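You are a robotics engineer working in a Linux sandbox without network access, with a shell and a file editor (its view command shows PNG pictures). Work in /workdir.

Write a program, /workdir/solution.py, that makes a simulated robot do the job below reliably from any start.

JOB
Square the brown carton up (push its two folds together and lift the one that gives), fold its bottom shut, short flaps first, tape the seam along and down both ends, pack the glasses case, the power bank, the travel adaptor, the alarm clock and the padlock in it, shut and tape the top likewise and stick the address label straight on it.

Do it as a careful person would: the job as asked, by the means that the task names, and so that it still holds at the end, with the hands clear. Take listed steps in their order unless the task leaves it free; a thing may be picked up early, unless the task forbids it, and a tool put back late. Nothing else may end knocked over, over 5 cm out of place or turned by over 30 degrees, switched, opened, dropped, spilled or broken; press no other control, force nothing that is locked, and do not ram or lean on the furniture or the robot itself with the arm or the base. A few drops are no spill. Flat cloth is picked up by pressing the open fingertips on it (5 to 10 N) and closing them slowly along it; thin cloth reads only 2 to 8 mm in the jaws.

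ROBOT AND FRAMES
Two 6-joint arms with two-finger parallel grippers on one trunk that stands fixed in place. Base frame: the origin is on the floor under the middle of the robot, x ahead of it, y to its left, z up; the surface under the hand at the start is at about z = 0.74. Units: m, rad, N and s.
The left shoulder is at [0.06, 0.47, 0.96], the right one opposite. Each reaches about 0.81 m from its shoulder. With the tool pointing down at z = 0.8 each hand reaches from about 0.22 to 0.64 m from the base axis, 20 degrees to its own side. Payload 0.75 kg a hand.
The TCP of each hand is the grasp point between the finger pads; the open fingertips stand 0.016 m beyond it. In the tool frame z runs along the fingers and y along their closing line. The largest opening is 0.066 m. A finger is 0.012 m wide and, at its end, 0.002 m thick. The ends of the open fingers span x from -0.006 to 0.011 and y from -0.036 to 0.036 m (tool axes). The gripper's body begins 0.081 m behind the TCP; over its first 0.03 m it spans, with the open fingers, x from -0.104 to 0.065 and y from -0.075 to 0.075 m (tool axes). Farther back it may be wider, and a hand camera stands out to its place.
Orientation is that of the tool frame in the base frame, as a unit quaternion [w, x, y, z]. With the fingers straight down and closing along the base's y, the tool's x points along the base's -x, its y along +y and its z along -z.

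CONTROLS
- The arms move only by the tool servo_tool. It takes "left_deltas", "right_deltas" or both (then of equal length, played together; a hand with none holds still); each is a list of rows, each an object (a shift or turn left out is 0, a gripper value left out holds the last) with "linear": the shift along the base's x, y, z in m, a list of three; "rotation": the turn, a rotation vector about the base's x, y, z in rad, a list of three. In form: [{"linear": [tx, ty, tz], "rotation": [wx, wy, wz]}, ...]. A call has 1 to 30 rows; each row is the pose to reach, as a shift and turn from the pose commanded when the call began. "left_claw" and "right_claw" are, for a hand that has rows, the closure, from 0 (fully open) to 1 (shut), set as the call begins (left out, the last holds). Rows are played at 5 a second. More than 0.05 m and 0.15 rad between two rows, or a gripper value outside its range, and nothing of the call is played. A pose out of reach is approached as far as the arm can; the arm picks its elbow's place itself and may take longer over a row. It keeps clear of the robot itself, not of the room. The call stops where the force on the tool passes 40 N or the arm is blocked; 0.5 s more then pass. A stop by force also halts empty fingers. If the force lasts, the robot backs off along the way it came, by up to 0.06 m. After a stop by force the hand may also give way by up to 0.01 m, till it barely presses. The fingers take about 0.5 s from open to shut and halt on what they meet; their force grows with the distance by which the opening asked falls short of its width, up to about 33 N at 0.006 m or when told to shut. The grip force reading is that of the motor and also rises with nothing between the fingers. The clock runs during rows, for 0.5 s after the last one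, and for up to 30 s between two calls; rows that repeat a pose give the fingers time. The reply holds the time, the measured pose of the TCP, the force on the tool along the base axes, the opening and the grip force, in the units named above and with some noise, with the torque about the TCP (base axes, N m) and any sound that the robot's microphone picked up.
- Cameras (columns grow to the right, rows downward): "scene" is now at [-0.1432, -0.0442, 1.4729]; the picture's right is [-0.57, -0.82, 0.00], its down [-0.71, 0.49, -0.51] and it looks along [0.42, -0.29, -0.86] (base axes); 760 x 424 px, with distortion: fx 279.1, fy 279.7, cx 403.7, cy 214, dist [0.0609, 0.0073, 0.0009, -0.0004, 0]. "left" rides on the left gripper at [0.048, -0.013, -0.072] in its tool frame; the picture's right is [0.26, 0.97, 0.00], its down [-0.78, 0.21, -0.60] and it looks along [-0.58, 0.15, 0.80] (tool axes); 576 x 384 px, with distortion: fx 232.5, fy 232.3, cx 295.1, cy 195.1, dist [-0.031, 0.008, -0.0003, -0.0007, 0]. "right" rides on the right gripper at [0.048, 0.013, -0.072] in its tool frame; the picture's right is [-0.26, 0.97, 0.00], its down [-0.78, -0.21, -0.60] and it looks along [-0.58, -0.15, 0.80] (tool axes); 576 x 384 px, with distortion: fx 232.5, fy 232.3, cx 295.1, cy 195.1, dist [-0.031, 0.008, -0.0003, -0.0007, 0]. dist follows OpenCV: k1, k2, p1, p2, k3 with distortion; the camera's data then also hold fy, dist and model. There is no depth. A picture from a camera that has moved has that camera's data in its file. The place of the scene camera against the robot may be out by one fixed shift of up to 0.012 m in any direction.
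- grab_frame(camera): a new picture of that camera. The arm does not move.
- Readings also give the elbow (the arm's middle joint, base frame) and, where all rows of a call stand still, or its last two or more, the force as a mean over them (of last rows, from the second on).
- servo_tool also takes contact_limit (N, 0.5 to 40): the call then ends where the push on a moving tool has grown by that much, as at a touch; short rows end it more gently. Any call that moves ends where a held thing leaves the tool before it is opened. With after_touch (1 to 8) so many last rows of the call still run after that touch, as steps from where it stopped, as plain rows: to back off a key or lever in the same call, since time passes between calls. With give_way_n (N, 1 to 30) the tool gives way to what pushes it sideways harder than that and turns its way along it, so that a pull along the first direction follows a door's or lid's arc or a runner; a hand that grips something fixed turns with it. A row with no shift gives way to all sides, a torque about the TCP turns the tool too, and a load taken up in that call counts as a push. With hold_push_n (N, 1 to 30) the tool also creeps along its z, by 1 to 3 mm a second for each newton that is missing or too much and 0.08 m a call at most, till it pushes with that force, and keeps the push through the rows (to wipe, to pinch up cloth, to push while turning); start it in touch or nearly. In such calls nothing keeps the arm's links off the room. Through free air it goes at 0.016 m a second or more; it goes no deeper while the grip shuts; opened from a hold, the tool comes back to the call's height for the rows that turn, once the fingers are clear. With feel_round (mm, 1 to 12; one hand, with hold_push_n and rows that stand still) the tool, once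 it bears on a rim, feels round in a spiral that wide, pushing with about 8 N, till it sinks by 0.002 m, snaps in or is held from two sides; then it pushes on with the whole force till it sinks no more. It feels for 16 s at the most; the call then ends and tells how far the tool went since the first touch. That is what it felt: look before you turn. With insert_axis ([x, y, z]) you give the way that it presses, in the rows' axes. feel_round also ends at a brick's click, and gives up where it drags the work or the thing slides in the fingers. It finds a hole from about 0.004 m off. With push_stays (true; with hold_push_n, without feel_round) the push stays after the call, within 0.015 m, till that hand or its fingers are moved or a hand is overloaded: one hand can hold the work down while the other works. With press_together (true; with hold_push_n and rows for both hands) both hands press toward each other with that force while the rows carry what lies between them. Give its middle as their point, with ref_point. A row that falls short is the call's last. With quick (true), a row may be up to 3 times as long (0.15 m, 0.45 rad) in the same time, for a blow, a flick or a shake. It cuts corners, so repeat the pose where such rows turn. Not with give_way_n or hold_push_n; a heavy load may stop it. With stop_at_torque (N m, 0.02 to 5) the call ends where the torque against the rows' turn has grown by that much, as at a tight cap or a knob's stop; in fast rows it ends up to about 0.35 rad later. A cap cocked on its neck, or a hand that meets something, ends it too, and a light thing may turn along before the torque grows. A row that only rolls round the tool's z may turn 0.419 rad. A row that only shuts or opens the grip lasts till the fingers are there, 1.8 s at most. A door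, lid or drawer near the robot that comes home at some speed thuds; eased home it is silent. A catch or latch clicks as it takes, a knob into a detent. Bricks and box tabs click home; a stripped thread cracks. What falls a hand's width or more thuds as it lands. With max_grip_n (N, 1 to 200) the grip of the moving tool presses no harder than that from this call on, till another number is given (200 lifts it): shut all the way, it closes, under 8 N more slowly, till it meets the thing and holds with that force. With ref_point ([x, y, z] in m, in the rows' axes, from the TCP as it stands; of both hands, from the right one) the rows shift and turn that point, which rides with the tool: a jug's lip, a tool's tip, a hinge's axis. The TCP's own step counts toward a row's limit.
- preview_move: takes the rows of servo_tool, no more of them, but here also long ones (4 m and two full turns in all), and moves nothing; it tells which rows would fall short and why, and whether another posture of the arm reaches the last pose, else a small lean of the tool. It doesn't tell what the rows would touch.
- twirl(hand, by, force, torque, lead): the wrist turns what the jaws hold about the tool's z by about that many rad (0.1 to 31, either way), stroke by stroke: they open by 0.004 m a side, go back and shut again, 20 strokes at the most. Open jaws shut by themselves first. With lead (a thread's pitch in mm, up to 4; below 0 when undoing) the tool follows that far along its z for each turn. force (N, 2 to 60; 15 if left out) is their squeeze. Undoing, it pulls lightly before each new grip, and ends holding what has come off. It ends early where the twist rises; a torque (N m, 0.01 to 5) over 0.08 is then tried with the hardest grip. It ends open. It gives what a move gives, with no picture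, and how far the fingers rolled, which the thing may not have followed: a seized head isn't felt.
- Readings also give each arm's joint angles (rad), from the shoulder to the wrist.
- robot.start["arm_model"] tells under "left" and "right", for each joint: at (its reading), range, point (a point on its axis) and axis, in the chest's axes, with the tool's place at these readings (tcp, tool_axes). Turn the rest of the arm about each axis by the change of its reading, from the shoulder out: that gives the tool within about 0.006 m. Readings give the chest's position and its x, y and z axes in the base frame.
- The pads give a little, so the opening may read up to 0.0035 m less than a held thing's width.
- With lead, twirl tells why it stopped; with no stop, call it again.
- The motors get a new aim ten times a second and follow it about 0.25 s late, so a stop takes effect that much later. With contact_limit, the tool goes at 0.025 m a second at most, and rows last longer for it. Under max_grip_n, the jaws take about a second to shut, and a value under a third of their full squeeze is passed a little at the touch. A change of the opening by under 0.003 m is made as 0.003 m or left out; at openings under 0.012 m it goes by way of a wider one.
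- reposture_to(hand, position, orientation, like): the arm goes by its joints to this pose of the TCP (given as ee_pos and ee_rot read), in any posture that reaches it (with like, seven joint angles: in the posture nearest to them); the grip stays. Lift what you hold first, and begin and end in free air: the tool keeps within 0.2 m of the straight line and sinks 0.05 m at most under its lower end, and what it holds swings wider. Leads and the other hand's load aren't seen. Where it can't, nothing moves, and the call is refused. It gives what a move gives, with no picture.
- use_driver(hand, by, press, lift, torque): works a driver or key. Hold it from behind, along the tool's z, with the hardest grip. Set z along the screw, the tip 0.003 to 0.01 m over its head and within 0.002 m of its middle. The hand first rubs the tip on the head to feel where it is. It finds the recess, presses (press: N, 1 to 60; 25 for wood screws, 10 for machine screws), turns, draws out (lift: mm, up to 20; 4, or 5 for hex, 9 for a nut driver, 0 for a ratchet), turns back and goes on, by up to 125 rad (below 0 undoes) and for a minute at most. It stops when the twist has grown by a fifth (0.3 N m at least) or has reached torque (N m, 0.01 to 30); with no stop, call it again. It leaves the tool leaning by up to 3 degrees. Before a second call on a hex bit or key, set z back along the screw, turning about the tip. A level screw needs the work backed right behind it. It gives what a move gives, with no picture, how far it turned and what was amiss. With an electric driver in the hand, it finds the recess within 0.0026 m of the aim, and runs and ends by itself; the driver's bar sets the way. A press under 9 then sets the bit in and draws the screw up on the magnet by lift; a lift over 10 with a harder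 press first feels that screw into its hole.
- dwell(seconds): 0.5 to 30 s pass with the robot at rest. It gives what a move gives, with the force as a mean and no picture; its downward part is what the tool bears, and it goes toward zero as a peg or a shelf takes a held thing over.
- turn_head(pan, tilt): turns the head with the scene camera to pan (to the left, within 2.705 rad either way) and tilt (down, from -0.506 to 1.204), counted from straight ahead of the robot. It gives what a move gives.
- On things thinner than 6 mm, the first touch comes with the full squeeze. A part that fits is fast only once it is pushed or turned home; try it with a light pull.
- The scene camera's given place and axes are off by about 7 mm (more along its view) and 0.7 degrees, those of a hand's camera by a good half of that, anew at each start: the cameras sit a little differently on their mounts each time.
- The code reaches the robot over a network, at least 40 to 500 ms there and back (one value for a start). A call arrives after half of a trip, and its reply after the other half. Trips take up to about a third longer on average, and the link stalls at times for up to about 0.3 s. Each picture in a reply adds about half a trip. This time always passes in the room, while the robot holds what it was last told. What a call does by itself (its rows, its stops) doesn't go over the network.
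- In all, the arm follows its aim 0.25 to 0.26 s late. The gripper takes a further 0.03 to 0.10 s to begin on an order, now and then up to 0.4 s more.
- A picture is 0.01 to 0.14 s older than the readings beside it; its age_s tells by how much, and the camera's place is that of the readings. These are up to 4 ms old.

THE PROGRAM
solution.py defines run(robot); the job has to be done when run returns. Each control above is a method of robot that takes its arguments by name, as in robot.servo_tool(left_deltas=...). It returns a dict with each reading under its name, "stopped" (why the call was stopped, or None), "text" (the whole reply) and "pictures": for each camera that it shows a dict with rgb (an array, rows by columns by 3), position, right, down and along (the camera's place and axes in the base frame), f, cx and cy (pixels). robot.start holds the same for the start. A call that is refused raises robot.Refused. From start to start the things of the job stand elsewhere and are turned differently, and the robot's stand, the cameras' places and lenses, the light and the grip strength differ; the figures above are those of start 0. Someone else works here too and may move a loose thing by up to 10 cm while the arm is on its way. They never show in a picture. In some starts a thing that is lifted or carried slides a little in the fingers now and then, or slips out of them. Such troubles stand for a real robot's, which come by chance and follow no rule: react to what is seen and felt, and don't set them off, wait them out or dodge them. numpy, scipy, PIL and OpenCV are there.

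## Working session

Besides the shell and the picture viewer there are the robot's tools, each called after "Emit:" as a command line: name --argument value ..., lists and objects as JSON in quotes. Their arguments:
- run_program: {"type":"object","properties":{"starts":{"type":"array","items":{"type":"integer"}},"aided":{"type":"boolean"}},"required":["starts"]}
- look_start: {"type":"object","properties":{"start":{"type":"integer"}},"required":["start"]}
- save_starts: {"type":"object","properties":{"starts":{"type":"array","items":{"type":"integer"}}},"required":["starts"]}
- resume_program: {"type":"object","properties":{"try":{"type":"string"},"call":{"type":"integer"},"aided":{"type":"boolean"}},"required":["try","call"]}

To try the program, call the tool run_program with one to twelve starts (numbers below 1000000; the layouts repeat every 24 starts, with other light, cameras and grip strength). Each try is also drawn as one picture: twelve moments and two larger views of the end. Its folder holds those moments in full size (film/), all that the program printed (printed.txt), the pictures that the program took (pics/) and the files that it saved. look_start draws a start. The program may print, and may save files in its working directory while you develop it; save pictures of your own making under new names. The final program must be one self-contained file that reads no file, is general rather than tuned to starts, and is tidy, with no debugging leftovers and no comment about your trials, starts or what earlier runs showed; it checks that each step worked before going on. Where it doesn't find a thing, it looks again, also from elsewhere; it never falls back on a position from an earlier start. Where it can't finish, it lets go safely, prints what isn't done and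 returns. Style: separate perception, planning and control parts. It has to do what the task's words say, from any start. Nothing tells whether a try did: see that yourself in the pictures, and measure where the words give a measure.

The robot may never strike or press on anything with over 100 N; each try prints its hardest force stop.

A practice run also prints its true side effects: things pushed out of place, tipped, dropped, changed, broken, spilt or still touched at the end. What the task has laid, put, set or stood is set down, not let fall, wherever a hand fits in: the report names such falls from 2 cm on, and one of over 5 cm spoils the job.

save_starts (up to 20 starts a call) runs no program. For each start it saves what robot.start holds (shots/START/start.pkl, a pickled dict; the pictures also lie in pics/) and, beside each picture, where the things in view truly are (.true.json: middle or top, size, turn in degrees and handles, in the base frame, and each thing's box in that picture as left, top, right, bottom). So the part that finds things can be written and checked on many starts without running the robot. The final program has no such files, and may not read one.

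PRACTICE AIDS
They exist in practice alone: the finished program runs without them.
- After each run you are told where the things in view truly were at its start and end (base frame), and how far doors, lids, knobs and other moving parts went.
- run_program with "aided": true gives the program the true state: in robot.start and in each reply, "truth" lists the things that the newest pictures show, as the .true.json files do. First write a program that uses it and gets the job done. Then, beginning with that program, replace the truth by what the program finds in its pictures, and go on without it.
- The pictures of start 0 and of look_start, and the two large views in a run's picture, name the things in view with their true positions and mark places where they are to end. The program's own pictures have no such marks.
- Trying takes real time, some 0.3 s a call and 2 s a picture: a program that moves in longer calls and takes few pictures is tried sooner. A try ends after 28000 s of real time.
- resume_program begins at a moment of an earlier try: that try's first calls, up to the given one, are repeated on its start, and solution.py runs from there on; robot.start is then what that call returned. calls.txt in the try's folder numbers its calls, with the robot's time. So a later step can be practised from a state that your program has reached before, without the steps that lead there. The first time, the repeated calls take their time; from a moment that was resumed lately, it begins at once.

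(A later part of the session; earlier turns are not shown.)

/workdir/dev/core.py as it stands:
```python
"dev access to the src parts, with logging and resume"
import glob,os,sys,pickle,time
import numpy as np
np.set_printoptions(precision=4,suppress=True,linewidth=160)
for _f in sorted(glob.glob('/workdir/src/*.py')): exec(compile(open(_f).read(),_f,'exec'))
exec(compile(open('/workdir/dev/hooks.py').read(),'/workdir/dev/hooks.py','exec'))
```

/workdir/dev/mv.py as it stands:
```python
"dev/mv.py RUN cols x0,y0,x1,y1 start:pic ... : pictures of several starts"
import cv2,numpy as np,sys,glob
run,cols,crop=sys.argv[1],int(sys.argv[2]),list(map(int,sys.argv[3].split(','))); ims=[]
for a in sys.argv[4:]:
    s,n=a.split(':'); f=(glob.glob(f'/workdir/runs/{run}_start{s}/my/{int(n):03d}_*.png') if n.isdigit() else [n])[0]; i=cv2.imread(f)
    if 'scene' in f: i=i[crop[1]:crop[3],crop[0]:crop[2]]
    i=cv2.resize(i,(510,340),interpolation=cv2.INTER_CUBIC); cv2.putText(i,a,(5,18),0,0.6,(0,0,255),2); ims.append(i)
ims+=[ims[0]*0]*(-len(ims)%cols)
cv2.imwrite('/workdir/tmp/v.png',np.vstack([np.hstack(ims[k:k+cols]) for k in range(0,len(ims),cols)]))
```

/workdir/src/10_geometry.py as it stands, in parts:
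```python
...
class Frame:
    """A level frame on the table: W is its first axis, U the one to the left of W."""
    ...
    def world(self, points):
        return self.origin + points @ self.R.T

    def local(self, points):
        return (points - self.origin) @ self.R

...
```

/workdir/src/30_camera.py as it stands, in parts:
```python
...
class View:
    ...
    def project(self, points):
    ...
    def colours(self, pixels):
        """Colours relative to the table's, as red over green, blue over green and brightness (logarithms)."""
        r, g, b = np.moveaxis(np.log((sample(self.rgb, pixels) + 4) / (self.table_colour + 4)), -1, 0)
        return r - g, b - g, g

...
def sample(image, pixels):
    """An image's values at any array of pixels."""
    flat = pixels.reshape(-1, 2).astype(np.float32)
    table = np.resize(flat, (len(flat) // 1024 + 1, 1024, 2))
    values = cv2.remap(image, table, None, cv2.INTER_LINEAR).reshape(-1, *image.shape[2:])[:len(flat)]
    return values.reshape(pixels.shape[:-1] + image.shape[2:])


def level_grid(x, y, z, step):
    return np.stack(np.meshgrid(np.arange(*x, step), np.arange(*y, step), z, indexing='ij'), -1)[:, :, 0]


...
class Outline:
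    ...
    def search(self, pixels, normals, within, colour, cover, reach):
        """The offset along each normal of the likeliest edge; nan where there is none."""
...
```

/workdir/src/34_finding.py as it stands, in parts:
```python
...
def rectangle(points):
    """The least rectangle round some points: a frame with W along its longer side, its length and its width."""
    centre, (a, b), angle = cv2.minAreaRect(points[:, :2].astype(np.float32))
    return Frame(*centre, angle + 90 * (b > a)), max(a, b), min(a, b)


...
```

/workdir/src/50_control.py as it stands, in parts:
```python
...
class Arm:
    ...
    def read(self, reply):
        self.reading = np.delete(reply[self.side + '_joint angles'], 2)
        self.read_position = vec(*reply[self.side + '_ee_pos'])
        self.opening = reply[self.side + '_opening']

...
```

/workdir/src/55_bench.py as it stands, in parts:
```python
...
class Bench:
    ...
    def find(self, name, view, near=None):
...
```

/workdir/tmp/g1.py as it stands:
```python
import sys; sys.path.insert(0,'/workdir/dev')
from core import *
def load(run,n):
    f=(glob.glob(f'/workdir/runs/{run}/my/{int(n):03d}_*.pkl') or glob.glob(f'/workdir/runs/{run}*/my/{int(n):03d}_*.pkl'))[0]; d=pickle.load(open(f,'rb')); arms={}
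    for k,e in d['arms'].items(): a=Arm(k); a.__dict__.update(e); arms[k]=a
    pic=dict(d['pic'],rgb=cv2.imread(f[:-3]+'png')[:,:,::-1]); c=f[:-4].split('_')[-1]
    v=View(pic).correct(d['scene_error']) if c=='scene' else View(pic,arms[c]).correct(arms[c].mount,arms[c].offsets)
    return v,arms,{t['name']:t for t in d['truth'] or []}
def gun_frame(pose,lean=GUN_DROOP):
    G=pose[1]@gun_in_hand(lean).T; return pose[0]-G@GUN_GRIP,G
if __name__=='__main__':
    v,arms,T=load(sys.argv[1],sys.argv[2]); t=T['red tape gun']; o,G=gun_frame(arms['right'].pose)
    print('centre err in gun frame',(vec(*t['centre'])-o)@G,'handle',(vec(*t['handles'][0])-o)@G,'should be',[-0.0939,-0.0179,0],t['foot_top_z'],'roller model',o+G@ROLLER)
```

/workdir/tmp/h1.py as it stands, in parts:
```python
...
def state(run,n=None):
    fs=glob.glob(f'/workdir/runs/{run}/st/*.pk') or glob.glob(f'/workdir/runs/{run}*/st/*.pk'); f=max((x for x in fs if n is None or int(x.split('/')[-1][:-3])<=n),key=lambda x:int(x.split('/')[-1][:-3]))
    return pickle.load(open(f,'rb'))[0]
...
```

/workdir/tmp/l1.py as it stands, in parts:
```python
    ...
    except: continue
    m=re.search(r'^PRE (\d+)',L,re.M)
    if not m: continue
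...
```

Emit:
run_program --starts '[49,56,66,62,19,20]' --aided true

```text
start 49: the program ran to its end; ended at 1997 s after 856 calls; force stops 0; side effects: none; picture: runs/127_start49/film.png
truly, at the start (base frame, m): brown carton middle [0.371, -0.369, 0.742], turned -69.0 degrees; glasses case middle [0.407, 0.087, 0.757], turned 31.0 degrees; brown carton inside top [0.332, -0.384, 0.841], turned -69.0 degrees; power bank middle [0.284, -0.102, 0.751], turned 144.0 degrees; travel adaptor middle [0.307, -0.19, 0.759], turned 92.0 degrees; alarm clock middle [0.445, -0.072, 0.752], turned -160.0 degrees; padlock middle [0.606, -0.265, 0.749], turned 17.0 degrees; address label middle [0.544, -0.049, 0.815], turned -84.0 degrees; brown carton left wall middle [0.361, -0.343, 0.749], turned to 2.0 degrees (shut 90.0, open 0.0); brown carton front bottom flap middle [0.28, -0.405, 0.742], turned to 0.0 degrees (shut 90.0, open 0.0); brown carton left bottom flap middle [0.274, -0.377, 0.749], turned to 0.0 degrees (shut 90.0, open 0.0); brown carton back wall middle [0.442, -0.551, 0.752], turned to 178.0 degrees (shut 90.0, open 0.0); brown carton left top flap middle [0.448, -0.309, 0.749], turned to 0.0 degrees (shut 90.0, open 0.0); brown carton front top flap middle [0.462, -0.334, 0.742], turned to 0.0 degrees (shut 90.0, open 0.0); brown carton back bottom flap middle [0.351, -0.586, 0.752], turned to 0.0 degrees (shut 90.0, open 0.0); brown carton back top flap middle [0.533, -0.515, 0.752], turned to 0.0 degrees (shut 90.0, open 0.0)
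truly, at the end (base frame, m): address label middle [0.321, -0.242, 0.84], turned -158.0 degrees; folded teal t-shirt middle [0.419, 0.655, 0.771], turned -89.0 degrees; folded teal t-shirt middle [0.411, 0.646, 0.75], turned -91.0 degrees
truly, parts that move: brown carton left wall turns from 90 (shut) to 0 (open) degrees: 2 at the start, 2 to 135 on the way, 89.7 at the end; brown carton front bottom flap turns from 90 (shut) to 0 (open) degrees: 0 at the start, -0.2 to 90.3 on the way, 90 at the end; brown carton left bottom flap turns from 90 (shut) to 0 (open) degrees: 0 at the start, 0 to 107.5 on the way, 89.8 at the end; brown carton back wall turns from 90 (shut) to 0 (open) degrees: 178 at the start, 45 to 178 on the way, 90.3 at the end; brown carton left top flap turns from 90 (shut) to 0 (open) degrees: 0 at the start, 0 to 105.1 on the way, 89.9 at the end; brown carton front top flap turns from 90 (shut) to 0 (open) degrees: 0 at the start, -2.4 to 90.2 on the way, 90 at the end; brown carton back bottom flap turns from 90 (shut) to 0 (open) degrees: 0 at the start, 0 to 90.2 on the way, 90 at the end; brown carton back top flap turns from 90 (shut) to 0 (open) degrees: 0 at the start, -2.3 to 90.3 on the way, 90.1 at the end

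start 56: the program ran to its end; ended at 2187 s after 963 calls; force stops 1, the hardest at 41 N; side effects: none; picture: runs/127_start56/film.png
truly, at the start (base frame, m): brown carton middle [0.412, -0.213, 0.742], turned -87.0 degrees; glasses case middle [0.403, 0.157, 0.757], turned 85.0 degrees; brown carton inside top [0.37, -0.215, 0.841], turned -87.0 degrees; power bank middle [0.502, 0.092, 0.751], turned -6.0 degrees; travel adaptor middle [0.336, 0.021, 0.759], turned 72.0 degrees; alarm clock middle [0.462, -0.022, 0.752], turned 103.0 degrees; padlock middle [0.546, -0.014, 0.749], turned 75.0 degrees; address label middle [0.511, 0.2, 0.815], turned -89.0 degrees; brown carton back wall middle [0.422, -0.407, 0.752], turned to 178.0 degrees (shut 90.0, open 0.0); brown carton left wall middle [0.411, -0.185, 0.749], turned to 2.0 degrees (shut 90.0, open 0.0); brown carton front bottom flap middle [0.315, -0.218, 0.742], turned to 0.0 degrees (shut 90.0, open 0.0); brown carton left bottom flap middle [0.317, -0.19, 0.749], turned to 0.0 degrees (shut 90.0, open 0.0); brown carton back bottom flap middle [0.325, -0.413, 0.752], turned to 0.0 degrees (shut 90.0, open 0.0); brown carton front top flap middle [0.51, -0.208, 0.742], turned to 0.0 degrees (shut 90.0, open 0.0); brown carton left top flap middle [0.504, -0.18, 0.749], turned to 0.0 degrees (shut 90.0, open 0.0); brown carton back top flap middle [0.52, -0.402, 0.752], turned to 0.0 degrees (shut 90.0, open 0.0)
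truly, at the end (base frame, m): address label middle [0.31, -0.25, 0.84], turned -180.0 degrees; brown carton right top flap middle [0.366, -0.32, 0.834], turned to 89.9 degrees (shut 90.0, open 0.0)
truly, parts that move: brown carton back wall turns from 90 (shut) to 0 (open) degrees: 178 at the start, 45 to 178 on the way, 90.2 at the end; brown carton left wall turns from 90 (shut) to 0 (open) degrees: 2 at the start, 2 to 135 on the way, 89.8 at the end; brown carton front bottom flap turns from 90 (shut) to 0 (open) degrees: 0 at the start, 0 to 90.3 on the way, 90 at the end; brown carton left bottom flap turns from 90 (shut) to 0 (open) degrees: 0 at the start, 0 to 106.8 on the way, 89.8 at the end; brown carton back bottom flap turns from 90 (shut) to 0 (open) degrees: 0 at the start, -0.7 to 90.2 on the way, 90 at the end; brown carton front top flap turns from 90 (shut) to 0 (open) degrees: 0 at the start, -3.8 to 90.2 on the way, 90.1 at the end; brown carton left top flap turns from 90 (shut) to 0 (open) degrees: 0 at the start, 0 to 106.9 on the way, 89.9 at the end; brown carton back top flap turns from 90 (shut) to 0 (open) degrees: 0 at the start, -1.7 to 90.3 on the way, 90.2 at the end

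start 66: the program ran to its end; ended at 1803 s after 848 calls; force stops 0; side effects: none; picture: runs/127_start66/film.png
truly, at the start (base frame, m): glasses case middle [0.386, 0.212, 0.757], turned -118.0 degrees; brown carton inside top [0.489, -0.272, 0.841], turned -86.0 degrees; power bank middle [0.372, 0.023, 0.751], turned -2.0 degrees; travel adaptor middle [0.396, -0.056, 0.759], turned -111.0 degrees; alarm clock middle [0.508, -0.08, 0.752], turned -122.0 degrees; padlock middle [0.598, -0.079, 0.749], turned -162.0 degrees; address label middle [0.533, 0.055, 0.815], turned -91.0 degrees; brown carton left bottom flap middle [0.436, -0.248, 0.749], turned to 0.0 degrees (shut 90.0, open 0.0); brown carton front bottom flap middle [0.433, -0.276, 0.742], turned to 0.0 degrees (shut 90.0, open 0.0); brown carton back bottom flap middle [0.447, -0.471, 0.752], turned to 0.0 degrees (shut 90.0, open 0.0); brown carton left wall middle [0.529, -0.242, 0.749], turned to 2.0 degrees (shut 90.0, open 0.0); brown carton right bottom flap middle [0.452, -0.498, 0.745], turned to -0.0 degrees (shut 90.0, open 0.0); label feeder middle [0.551, 0.055, 0.777], turned -91.0 degrees; brown carton back wall middle [0.544, -0.464, 0.752], turned to 178.0 degrees (shut 90.0, open 0.0); brown carton left top flap middle [0.622, -0.236, 0.749], turned to 0.0 degrees (shut 90.0, open 0.0); brown carton front top flap middle [0.628, -0.263, 0.742], turned to 0.0 degrees (shut 90.0, open 0.0)
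truly, at the end (base frame, m): address label middle [0.359, -0.201, 0.84], turned -175.0 degrees
truly, parts that move: brown carton left bottom flap turns from 90 (shut) to 0 (open) degrees: 0 at the start, 0 to 106.4 on the way, 89.8 at the end; brown carton front bottom flap turns from 90 (shut) to 0 (open) degrees: 0 at the start, -1.3 to 90.3 on the way, 90 at the end; brown carton back bottom flap turns from 90 (shut) to 0 (open) degrees: 0 at the start, 0 to 90.2 on the way, 90.1 at the end; brown carton left wall turns from 90 (shut) to 0 (open) degrees: 2 at the start, 2 to 135 on the way, 89.8 at the end; brown carton right bottom flap turns from 90 (shut) to 0 (open) degrees: -0 at the start, -0 to 121.8 on the way, 89.8 at the end; brown carton back wall turns from 90 (shut) to 0 (open) degrees: 178 at the start, 45 to 178 on the way, 90.2 at the end; brown carton left top flap turns from 90 (shut) to 0 (open) degrees: 0 at the start, 0 to 104.6 on the way, 89.9 at the end; brown carton front top flap turns from 90 (shut) to 0 (open) degrees: 0 at the start, -2.4 to 90.2 on the way, 90.1 at the end

start 62: the program ran to its end; ended at 1897 s after 926 calls; force stops 0; side effects: none; picture: runs/127_start62/film.png
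truly, at the start (base frame, m): glasses case middle [0.437, 0.213, 0.757], turned -2.0 degrees; brown carton inside top [0.455, -0.145, 0.841], turned -90.0 degrees; power bank middle [0.427, 0.128, 0.751], turned 3.0 degrees; travel adaptor middle [0.559, 0.03, 0.759], turned -88.0 degrees; alarm clock middle [0.487, 0.043, 0.752], turned -95.0 degrees; padlock middle [0.41, 0.307, 0.749], turned -45.0 degrees; address label middle [0.63, 0.168, 0.815], turned -90.0 degrees; brown carton left bottom flap middle [0.403, -0.117, 0.749], turned to 0.0 degrees (shut 90.0, open 0.0); brown carton front bottom flap middle [0.399, -0.145, 0.742], turned to 0.0 degrees (shut 90.0, open 0.0); brown carton left wall middle [0.497, -0.117, 0.749], turned to 2.0 degrees (shut 90.0, open 0.0); brown carton back bottom flap middle [0.399, -0.34, 0.752], turned to 0.0 degrees (shut 90.0, open 0.0); brown carton left top flap middle [0.591, -0.117, 0.749], turned to 0.0 degrees (shut 90.0, open 0.0); brown carton front top flap middle [0.595, -0.145, 0.742], turned to 0.0 degrees (shut 90.0, open 0.0); brown carton back wall middle [0.497, -0.34, 0.752], turned to 178.0 degrees (shut 90.0, open 0.0); label feeder middle [0.648, 0.168, 0.777], turned -90.0 degrees; brown carton back top flap middle [0.595, -0.34, 0.752], turned to 0.0 degrees (shut 90.0, open 0.0)
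truly, at the end (base frame, m): address label middle [0.356, -0.201, 0.84], turned -172.0 degrees
truly, parts that move: brown carton left bottom flap turns from 90 (shut) to 0 (open) degrees: 0 at the start, 0 to 106.1 on the way, 89.8 at the end; brown carton front bottom flap turns from 90 (shut) to 0 (open) degrees: 0 at the start, -0.4 to 90.3 on the way, 90 at the end; brown carton left wall turns from 90 (shut) to 0 (open) degrees: 2 at the start, 2 to 135 on the way, 90.2 at the end; brown carton back bottom flap turns from 90 (shut) to 0 (open) degrees: 0 at the start, -0.3 to 90.3 on the way, 90.1 at the end; brown carton left top flap turns from 90 (shut) to 0 (open) degrees: 0 at the start, 0 to 100.5 on the way, 89.9 at the end; brown carton front top flap turns from 90 (shut) to 0 (open) degrees: 0 at the start, -3 to 90.2 on the way, 90 at the end; brown carton back wall turns from 90 (shut) to 0 (open) degrees: 178 at the start, 45 to 178 on the way, 89.8 at the end; brown carton back top flap turns from 90 (shut) to 0 (open) degrees: 0 at the start, -1.8 to 90.3 on the way, 90.2 at the end

start 19: the program ran to its end; ended at 2039 s after 851 calls; force stops 0; side effects: none; picture: runs/127_start19/film.png
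truly, at the start (base frame, m): brown carton middle [0.498, -0.281, 0.742], turned -83.0 degrees; glasses case middle [0.416, 0.176, 0.757], turned -49.0 degrees; brown carton inside top [0.457, -0.287, 0.841], turned -83.0 degrees; power bank middle [0.329, -0.005, 0.751], turned 54.0 degrees; travel adaptor middle [0.348, -0.112, 0.759], turned -66.0 degrees; alarm clock middle [0.461, -0.087, 0.752], turned -103.0 degrees; padlock middle [0.622, -0.099, 0.749], turned 160.0 degrees; address label middle [0.563, 0.028, 0.815], turned -77.0 degrees; brown carton left bottom flap middle [0.402, -0.266, 0.749], turned to 0.0 degrees (shut 90.0, open 0.0); brown carton front bottom flap middle [0.402, -0.293, 0.742], turned to 0.0 degrees (shut 90.0, open 0.0); brown carton left wall middle [0.495, -0.254, 0.749], turned to 2.0 degrees (shut 90.0, open 0.0); brown carton back bottom flap middle [0.426, -0.487, 0.752], turned to 0.0 degrees (shut 90.0, open 0.0); label feeder middle [0.58, 0.032, 0.777], turned -77.0 degrees; brown carton back wall middle [0.523, -0.475, 0.752], turned to 178.0 degrees (shut 90.0, open 0.0); brown carton left top flap middle [0.588, -0.242, 0.749], turned to 0.0 degrees (shut 90.0, open 0.0); brown carton front top flap middle [0.595, -0.269, 0.742], turned to 0.0 degrees (shut 90.0, open 0.0)
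truly, at the end (base frame, m): address label middle [0.325, -0.196, 0.84], turned -176.0 degrees; red tape gun middle [0.439, -0.701, 0.769], turned 1.0 degrees; folded teal t-shirt middle [0.469, 0.705, 0.771], turned -89.0 degrees; folded teal t-shirt middle [0.461, 0.696, 0.75], turned -91.0 degrees
truly, parts that move: brown carton left bottom flap turns from 90 (shut) to 0 (open) degrees: 0 at the start, 0 to 107.3 on the way, 89.8 at the end; brown carton front bottom flap turns from 90 (shut) to 0 (open) degrees: 0 at the start, -0.5 to 90.3 on the way, 90 at the end; brown carton left wall turns from 90 (shut) to 0 (open) degrees: 2 at the start, 2 to 135 on the way, 90 at the end; brown carton back bottom flap turns from 90 (shut) to 0 (open) degrees: 0 at the start, 0 to 90.2 on the way, 90 at the end; brown carton back wall turns from 90 (shut) to 0 (open) degrees: 178 at the start, 45 to 178 on the way, 90 at the end; brown carton left top flap turns from 90 (shut) to 0 (open) degrees: 0 at the start, 0 to 105.9 on the way, 89.9 at the end; brown carton front top flap turns from 90 (shut) to 0 (open) degrees: 0 at the start, -2.4 to 90.2 on the way, 90 at the end; brown carton back top flap turns from 90 (shut) to 0 (open) degrees: 0 at the start, -1.9 to 90.3 on the way, 90.1 at the end

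start 20: the program ran to its end; ended at 1953 s after 844 calls; force stops 0; side effects: none; picture: runs/127_start20/film.png
truly, at the start (base frame, m): glasses case middle [0.439, 0.099, 0.757], turned -147.0 degrees; brown carton inside top [0.471, -0.239, 0.841], turned -96.0 degrees; power bank middle [0.419, 0.209, 0.751], turned 5.0 degrees; travel adaptor middle [0.365, -0.056, 0.759], turned -165.0 degrees; alarm clock middle [0.505, -0.049, 0.752], turned -82.0 degrees; padlock middle [0.604, -0.052, 0.749], turned -109.0 degrees; address label middle [0.656, 0.111, 0.815], turned -120.0 degrees; brown carton back bottom flap middle [0.396, -0.427, 0.752], turned to 0.0 degrees (shut 90.0, open 0.0); brown carton back wall middle [0.493, -0.437, 0.752], turned to 178.0 degrees (shut 90.0, open 0.0); brown carton front bottom flap middle [0.416, -0.233, 0.742], turned to 0.0 degrees (shut 90.0, open 0.0); brown carton left bottom flap middle [0.423, -0.206, 0.749], turned to 0.0 degrees (shut 90.0, open 0.0); brown carton left wall middle [0.516, -0.216, 0.749], turned to 2.0 degrees (shut 90.0, open 0.0); brown carton back top flap middle [0.59, -0.447, 0.752], turned to 0.0 degrees (shut 90.0, open 0.0); brown carton front top flap middle [0.61, -0.254, 0.742], turned to 0.0 degrees (shut 90.0, open 0.0); brown carton left top flap middle [0.609, -0.226, 0.749], turned to 0.0 degrees (shut 90.0, open 0.0); label feeder middle [0.671, 0.102, 0.777], turned -120.0 degrees
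truly, at the end (base frame, m): address label middle [0.347, -0.203, 0.84], turned -174.0 degrees
truly, parts that move: brown carton back bottom flap turns from 90 (shut) to 0 (open) degrees: 0 at the start, -1.2 to 90.2 on the way, 90 at the end; brown carton back wall turns from 90 (shut) to 0 (open) degrees: 178 at the start, 45 to 178 on the way, 90 at the end; brown carton front bottom flap turns from 90 (shut) to 0 (open) degrees: 0 at the start, -0.5 to 90.3 on the way, 90 at the end; brown carton left bottom flap turns from 90 (shut) to 0 (open) degrees: 0 at the start, 0 to 106.8 on the way, 89.8 at the end; brown carton left wall turns from 90 (shut) to 0 (open) degrees: 2 at the start, 2 to 135 on the way, 90 at the end; brown carton back top flap turns from 90 (shut) to 0 (open) degrees: 0 at the start, -2 to 90.3 on the way, 90.1 at the end; brown carton front top flap turns from 90 (shut) to 0 (open) degrees: 0 at the start, -2.7 to 90.2 on the way, 90 at the end; brown carton left top flap turns from 90 (shut) to 0 (open) degrees: 0 at the start, 0 to 104.4 on the way, 89.9 at the end
```

```bash
cd /workdir; dev/ev 127 150
```

```text
== 127_start19
<0:0> <1:6> <2:48> clear_next: the power bank is not where it was @56 clear_next:245 put_aside:254 carry:202 take:160 home_in:150 <3:133> <4:145> <5:174> <6:194> <7:249> B0 <8:361> <9:364> <10:409> <11:555> <12:629> B0 <13:754> <14:848> DONE 851 t=2038 cpu=98 
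== 127_start20
<0:0> <1:6> <2:50> clear_next: the glasses case is not where it was @56 clear_next:245 put_aside:254 carry:202 take:160 home_in:150 PUSH 117 padlock (0.5963, -0.0376, 335.4) -2.3 ('right', array([-0.119, 0.055, 0. ])) <3:142> <4:164> <5:193> <6:213> <7:268> B0 <8:373> <9:376> <10:421> <11:571> <12:643> B0 <13:749> <14:841> DONE 844 t=1953 cpu=99 
== 127_start49
<0:0> <1:6> <2:47> clear_next: (left hand): the held thing left the tool @59 clear_next:245 put_aside:254 carry:202 take:176  <3:152> slide_flat: an arm fell short WHERE 170 FellShort slide_flat:39  <4:191> <5:220> <6:240> <7:295> B0 <8:417> <9:420> <10:465> <11:593> <12:649> B0 <13:760> <14:853> DONE 856 t=1996 cpu=107 
== 127_start56
<0:0> look_round: not found: label @12 look_round:92 <1:33> <2:76> clear_next: (left hand): F 41 N  @119 clear_next:245 put_aside:254 carry:202 take:162  PUSH 147 padlock (0.5647, -0.0118, 169.6) 0.0 ('right', array([-0.138, 0.025, 0. ])) PUSH 171 power bank (0.5070, 0.0969, 173.9) -0.8 ('left', array([-0.13 , 0.014, 0. ])) <3:196> <4:199> <5:228> <6:248> <7:303> B0 <8:408> <9:411> <10:456> <11:605> <12:679> B0 <13:785> stick_label: the label stays on its feeder @827 stick_label:54 peel:22 stick_label: (left hand): the held thing left the tool @859 stick_label:54 peel:19 grip:182 hold:179  stick_label: (left hand): the held thing left the tool @896 stick_label:55 lay:31  <14:960> DONE 963 t=2186 cpu=134 
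== 127_start62
<0:0> <1:6> <2:49> <3:118> <4:131> <5:160> <6:180> <7:235> B0 <8:356> <9:359> <10:404> pack_next: the power bank is not where it was @474 pack_next:77 stow:43 take:160 home_in:150 <11:649> <12:720> B0 <13:831> <14:923> DONE 926 t=1897 cpu=97 
== 127_start66
<0:0> <1:6> <2:50> PUSH 118 padlock (0.5941, -0.0742, 285.3) -2.2 ('right', array([-0.096, -0.026, 0. ])) <3:141> <4:153> <5:182> <6:202> <7:257> B0 <8:368> <9:371> <10:416> pack_next: (right hand): the held thing left the tool @492 pack_next:77 stow:45 travel:223  <11:571> <12:645> B0 <13:751> <14:845> DONE 848 t=1802 cpu=93 
```

```bash
cd /workdir; ls runs/127_start56/film | head -20; awk '/^STEP 13/,/^STEP 14/' runs/127_start56/log.txt | grep -v "^FIT" | cut -c1-120 | grep -E "^\[(82[2-7]|85[5-9]|86[0-2]|88[5-9]|89[0-9])|^[a-zA-Z]|>>" | head -60; ls runs/127_start56/my | awk -F_ '$1>=815' | grep png | tr '\n' ' '
```

```text
00_0s.png
01_619s.png
02_1042s.png
03_1271s.png
04_1470s.png
05_1662s.png
06_1840s.png
07_1966s.png
08_2027s.png
09_2105s.png
10_2108s.png
11_2187s.png
STEP 13 stick the label on 785 t=1852 cpu=128
[822 t=1929] l p=[0.43  0.474 0.958] e=[ 41 270 108] re=[-56 -25  72] f=[ 1 -1  5] op=0.0337
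[823 t=1933] l p=[0.39  0.204 0.852] e=[1 0 2] re=[-1  0  0] f=[ 1 -2  3] op=0.0337
[824 t=1935] l p=[0.433 0.206 0.822] e=[-2  0  2] re=[0 0 0] f=[-5  6  6] op=0.0337
[825 t=1938] l p=[0.433 0.205 0.822] e=[-1  0  2] re=[0 0 0] f=[-4  6  5] op=0.0
[826 t=1941] l p=[0.434 0.206 0.948] e=[ 0  0 -2] re=[0 0 0] f=[ 0  0 -8] op=0.0
stick_label: the label stays on its feeder
WHERE 827 Trouble attempt:27 stick_label:54 peel:22
[855 t=1987] l p=[0.177 0.616 1.091] e=[1 0 2] re=[0 0 0] f=[2 4 5] op=0.0658
[856 t=1994] l p=[0.431 0.476 0.959] e=[ 41 271 109] re=[-57 -25  72] f=[1 0 4] op=0.0328
[857 t=1998] l p=[0.392 0.204 0.851] e=[ 2 -1  1] re=[0 0 0] f=[0 0 3] op=0.0328
[858 t=2000] l p=[0.434 0.206 0.821] e=[-1  0  1] re=[0 0 0] f=[-5  6  6] op=0.0328
[859 t=2003] l p=[0.433 0.205 0.82 ] e=[-2 -1  0] re=[0 0 0] f=[1 0 0] op=0.0
   >> 859 stopped in row 6 (left hand): the held thing left the tool; the commanded pose is now the measured one
stick_label: stopped in row 6 (left hand): the held thing left the tool; the commanded pose is now the measured one
WHERE 859 Stopped attempt:27 stick_label:54 peel:19 grip:182 hold:179 play:155
[860 t=2004] l p=[0.433 0.205 0.82 ] e=[0 0 0] re=[0 0 0] f=[ 0 -1  1] op=0.0
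[860 t=2004] r p=[ 0.176 -0.617  1.089] e=[ 0 -1  0] re=[0 0 0] f=[-1  0  1] op=0.066
[861 t=2006] l p=[0.433 0.205 0.82 ] e=[0 0 0] re=[0 0 0] f=[0 1 1] op=0.013
[862 t=2007] l p=[0.395 0.204 0.87 ] e=[ 0  0 -2] re=[0 0 0] f=[ 4 -6 -8] op=0.013
[885 t=2044] l p=[0.409 0.172 1.049] e=[-1  1  1] re=[0 0 0] f=[-8  5 -2] op=0.0658
[887 t=2048] l p=[0.177 0.617 1.09 ] e=[1 1 0] re=[0 0 0] f=[2 4 4] op=0.0658
[888 t=2055] l p=[0.432 0.476 0.958] e=[ 42 272 109] re=[-56 -25  72] f=[ 1 -1  4] op=0.0328
[889 t=2058] l p=[0.393 0.205 0.853] e=[2 1 3] re=[0 0 0] f=[ 0 -1  3] op=0.0328
[890 t=2061] l p=[0.435 0.207 0.822] e=[0 1 2] re=[0 0 0] f=[-5  7  5] op=0.0328
[891 t=2063] l p=[0.435 0.207 0.821] e=[0 1 1] re=[0 0 0] f=[-5  6  6] op=0.0004
[892 t=2067] l p=[0.436 0.208 0.949] e=[ 0  3 -1] re=[0 0 0] f=[-1  1 -8] op=0.0001
[894 t=2074] l p=[ 0.321 -0.048  0.968] e=[ -7 136  -1] re=[ 33 -95 -58] f=[-6 11  0] op=0.0001
[895 t=2079] l p=[ 0.327 -0.184  0.972] e=[-1  0  2] re=[0 0 0] f=[-7 14  3] op=0.0001
[896 t=2084] l p=[ 0.328 -0.164  0.861] e=[1 0 5] re=[-1  0  0] f=[ 3 -6  0] op=0.0
   >> 896 stopped in row 20 (left hand): the held thing left the tool; the commanded pose is now the measured one
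stick_label: stopped in row 20 (left hand): the held thing left the tool; the commanded pose is now the measured one
WHERE 896 Stopped attempt:27 stick_label:55 lay:31 move:175 play:155
[897 t=2085] l p=[ 0.328 -0.164  0.861] e=[-1  0  0] re=[0 0 0] f=[ 2 -4  1] op=0.0
[897 t=2085] r p=[ 0.176 -0.615  1.09 ] e=[0 1 0] re=[0 0 0] f=[1 0 1] op=0.066
[898 t=2088] l p=[ 0.328 -0.164  0.862] e=[-1 -1  1] re=[0 0 0] f=[ 1 -1  0] op=0.013
[899 t=2089] l p=[ 0.326 -0.132  0.921] e=[-2  1 -7] re=[0 0 0] f=[ 10 -16  -4] op=0.013
STEP 14 put the tape gun back 960 t=2183 cpu=132
816_right.png 818_left.png 820_left.png 827_left.png 840_scene.png 841_scene.png 844_scene.png 847_scene.png 848_right.png 850_right.png 852_left.png 854_left.png 872_scene.png 873_scene.png 876_scene.png 879_scene.png 880_right.png 882_right.png 884_left.png 886_left.png 893_left.png 908_scene.png 909_scene.png 912_scene.png 913_scene.png 959_scene.png 960_scene.png 963_scene.png 
```

```bash
cd /workdir; python3 dev/mv.py 127 3 200,50,650,350 56:847 56:854 56:827 56:893 56:912 56:963; awk '/^STEP 13/,/^STEP 14/' runs/127_start56/log.txt | grep -E "^FIT" | cut -c1-100 | tail -2; python3 - <<'E'
import sys; sys.path.insert(0,'/workdir/tmp')
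from g1 import *; from h1 import state
for n in (5,827,859,893): 
    j=state('127_start56',n); print(n,j.bench.places.get('label'))
for n in (854,963): print(load('127_start56',n)[2].get('address label'))
E
```

```text
FIT 912 (0.3722, -0.2394, 1.5) [90.4 83.9 90.  84.  89.8] | T [0.465, -0.238, 0.79] yaw 1.0 tilt 90 
FIT 959 (0.3702, -0.2410, 1.9) [90.5 84.6 90.  84.1 89.8] | T [0.463, -0.239, 0.79] yaw 2.0 tilt 90 
5 None
827 (0.4966, 0.2046, 2.4)
859 (0.4976, 0.2046, 2.1)
893 (0.4978, 0.2044, 2.2)
{'name': 'address label', 'centre': [0.511, 0.199, 0.815], 'size': [0.092, 0.13, 0.0], 'yaw': -88.0, 'tilt': 0, 'foot_top_z': [0.815, 0.816]}
{'name': 'address label', 'centre': [0.31, -0.25, 0.84], 'size': [0.092, 0.13, 0.0], 'yaw': -180.0, 'tilt': 0, 'foot_top_z': [0.84, 0.84]}
```

View /workdir/tmp/v.png

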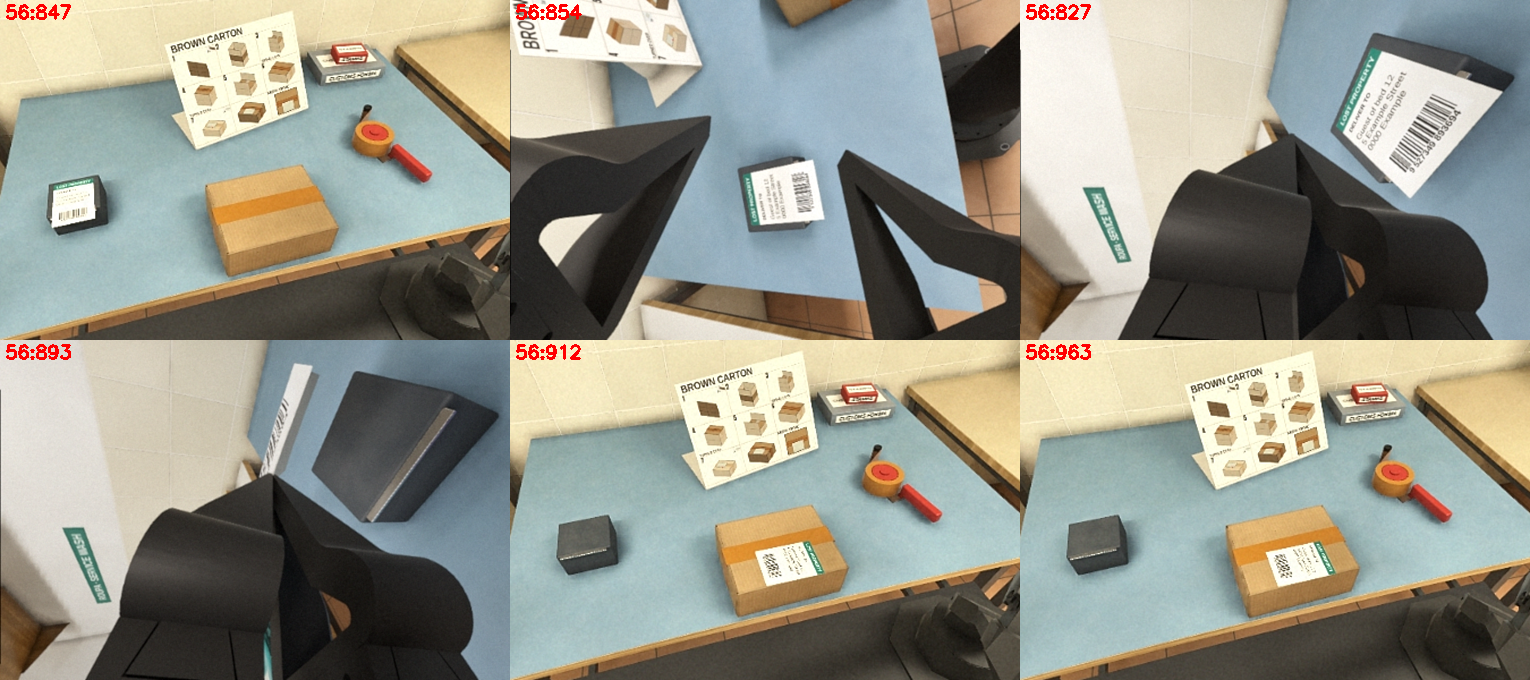

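```bash
cd /workdir; cat > tmp/l2.py <<'E'
import sys,re; sys.path.insert(0,'/workdir/tmp')
from g1 import *; from h1 import state
L=[('127_start56',827)]
for d in sorted(glob.glob('/workdir/runs/12[0-9]_*')):
    m=os.path.exists(d+'/log.txt') and re.search(r'^PRE (\d+)',open(d+'/log.txt').read(),re.M)
    if m: L.append((d.split('/')[-1],int(m.group(1))))
for run,n in L:
    j=state(run); v,_,T=load(run,n); v.table_colour=j.bench.tints['left']; t=T['address label']; t=Frame(*t['centre'][:2],t['yaw']+90)
    f=j.bench.find('label',v,t); o=j.bench.places['label']
    print(run,'scene',(t.local(o.origin)*1000).round()[:2],round(o.yaw-t.yaw,1),'hand',f and ((t.local(f.origin)*1000).round()[:2],round(f.yaw-t.yaw,1)))
run='127_start56'; j=state(run)
for n in (847,854):
    v,_,T=load(run,n); v.table_colour=j.bench.tints[v.side or 'scene']; t=Frame(0.511,0.199,2)
    px=v.project(t.world(level_grid((-0.05,0.05),(-0.04,0.04),LABEL_Z,0.005))).reshape(-1,2)
    print(v.table_colour,np.percentile(sample(v.rgb,px),80,axis=0),np.percentile(np.array(v.colours(px)),(20,50,80),axis=1).round(2),j.bench.find('label',v))
E
python3 tmp/l2.py; grep -E "^CAL|^ERR" runs/127_start56/log.txt | head
```

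```text
127_start56 scene [-13.   6.] 0.2 hand (array([-16.,   6.]), 0.2)
120_start0 scene [-7. -8.] -0.1 hand (array([-21., -10.]), -0.7)
120_start23 scene [-1. -5.] -0.7 hand None
123_start27 scene [5. 6.] -0.6 hand (array([-9.,  6.]), -0.7)
126_start10 scene [ 122. -554.] -89.4 hand (array([-18.,   2.]), 0.4)
126_start13 scene [1. 3.] 0.3 hand (array([-14.,   2.]), 0.6)
126_start15 scene [ 145. -566.] -0.6 hand (array([-17.,  -5.]), -0.4)
126_start17 scene [4. 6.] 0.3 hand (array([-13.,   5.]), 0.4)
126_start9 scene [-3. -4.] 0.6 hand (array([-21.,  -5.]), 0.1)
[157.9209 183.3584 182.4336] [255.     255.     248.8828] [[ 0.15 -0.09  0.24]
 [ 0.15 -0.05  0.32]
 [ 0.16 -0.01  0.32]] None
[140.875  163.6309 177.4922] [253.7125 250.3734 243.45  ] [[ 0.16 -0.12  0.2 ]
 [ 0.16 -0.11  0.35]
 [ 0.17 -0.1   0.42]] (0.4976, 0.2046, 2.1)
CAL share 0.89
```

```bash
cd /workdir; cat > tmp/l3.py <<'E'
import sys,re; sys.path.insert(0,'/workdir/tmp')
from g1 import *; from h1 import state
ims=[]
for run,n in (('127_start56',854),('127_start56',827),('127_start56',847),('126_start9',6),('126_start15',870),('126_start10',47)):
    fs=sorted(glob.glob(f'runs/{run}/my/*.pkl')); n=min((int(os.path.basename(f).split('_')[0]) for f in fs),key=lambda k:abs(k-n))
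    j=state(run); v,_,T=load(run,n); v.table_colour=j.bench.tints[v.side or 'scene']; t=T['address label']; t=Frame(*t['centre'][:2],t['yaw']+90)
    g=t.world(level_grid((-0.1,0.1),(-0.07,0.07),LABEL_Z,0.0005)); px=v.project(g); im=np.ascontiguousarray(sample(v.rgb,px)[::-1,::-1,::-1]).astype(np.uint8)
    cv2.rectangle(im,(48,70),(232,330),(0,0,255),1); ims.append(im)
    c=np.median(np.array(v.colours(px))[:,:,100:180],axis=2); k=c[0].argmin(); print(run,n,round(-0.1+k*0.0005,3),c[:,k].round(2), np.percentile(np.array(v.colours(px))[:,k,100:180],(10,90),axis=1).round(2).tolist())
cv2.imwrite('tmp/v.png',np.hstack(ims))
E
python3 tmp/l3.py
```

```text
127_start56 854 0.055 [-0.36 -0.21 -0.22] [[-0.45, -0.22, -0.28], [-0.3, -0.2, -0.16]]
127_start56 827 0.052 [-0.46 -0.21 -0.15] [[-0.52, -0.23, -0.17], [-0.41, -0.21, -0.13]]
127_start56 847 0.069 [-0.17 -0.17 -0.19] [[-0.24, -0.18, -0.26], [-0.14, -0.15, -0.11]]
126_start9 6 0.079 [-0.18 -0.16 -0.23] [[-0.29, -0.17, -0.34], [-0.15, -0.14, -0.18]]
126_start15 870 0.051 [-0.49 -0.19 -0.11] [[-0.54, -0.2, -0.14], [-0.41, -0.18, -0.09]]
126_start10 48 0.07 [-0.16 -0.14 -0.33] [[-0.19, -0.15, -0.36], [-0.13, -0.14, -0.26]]
```

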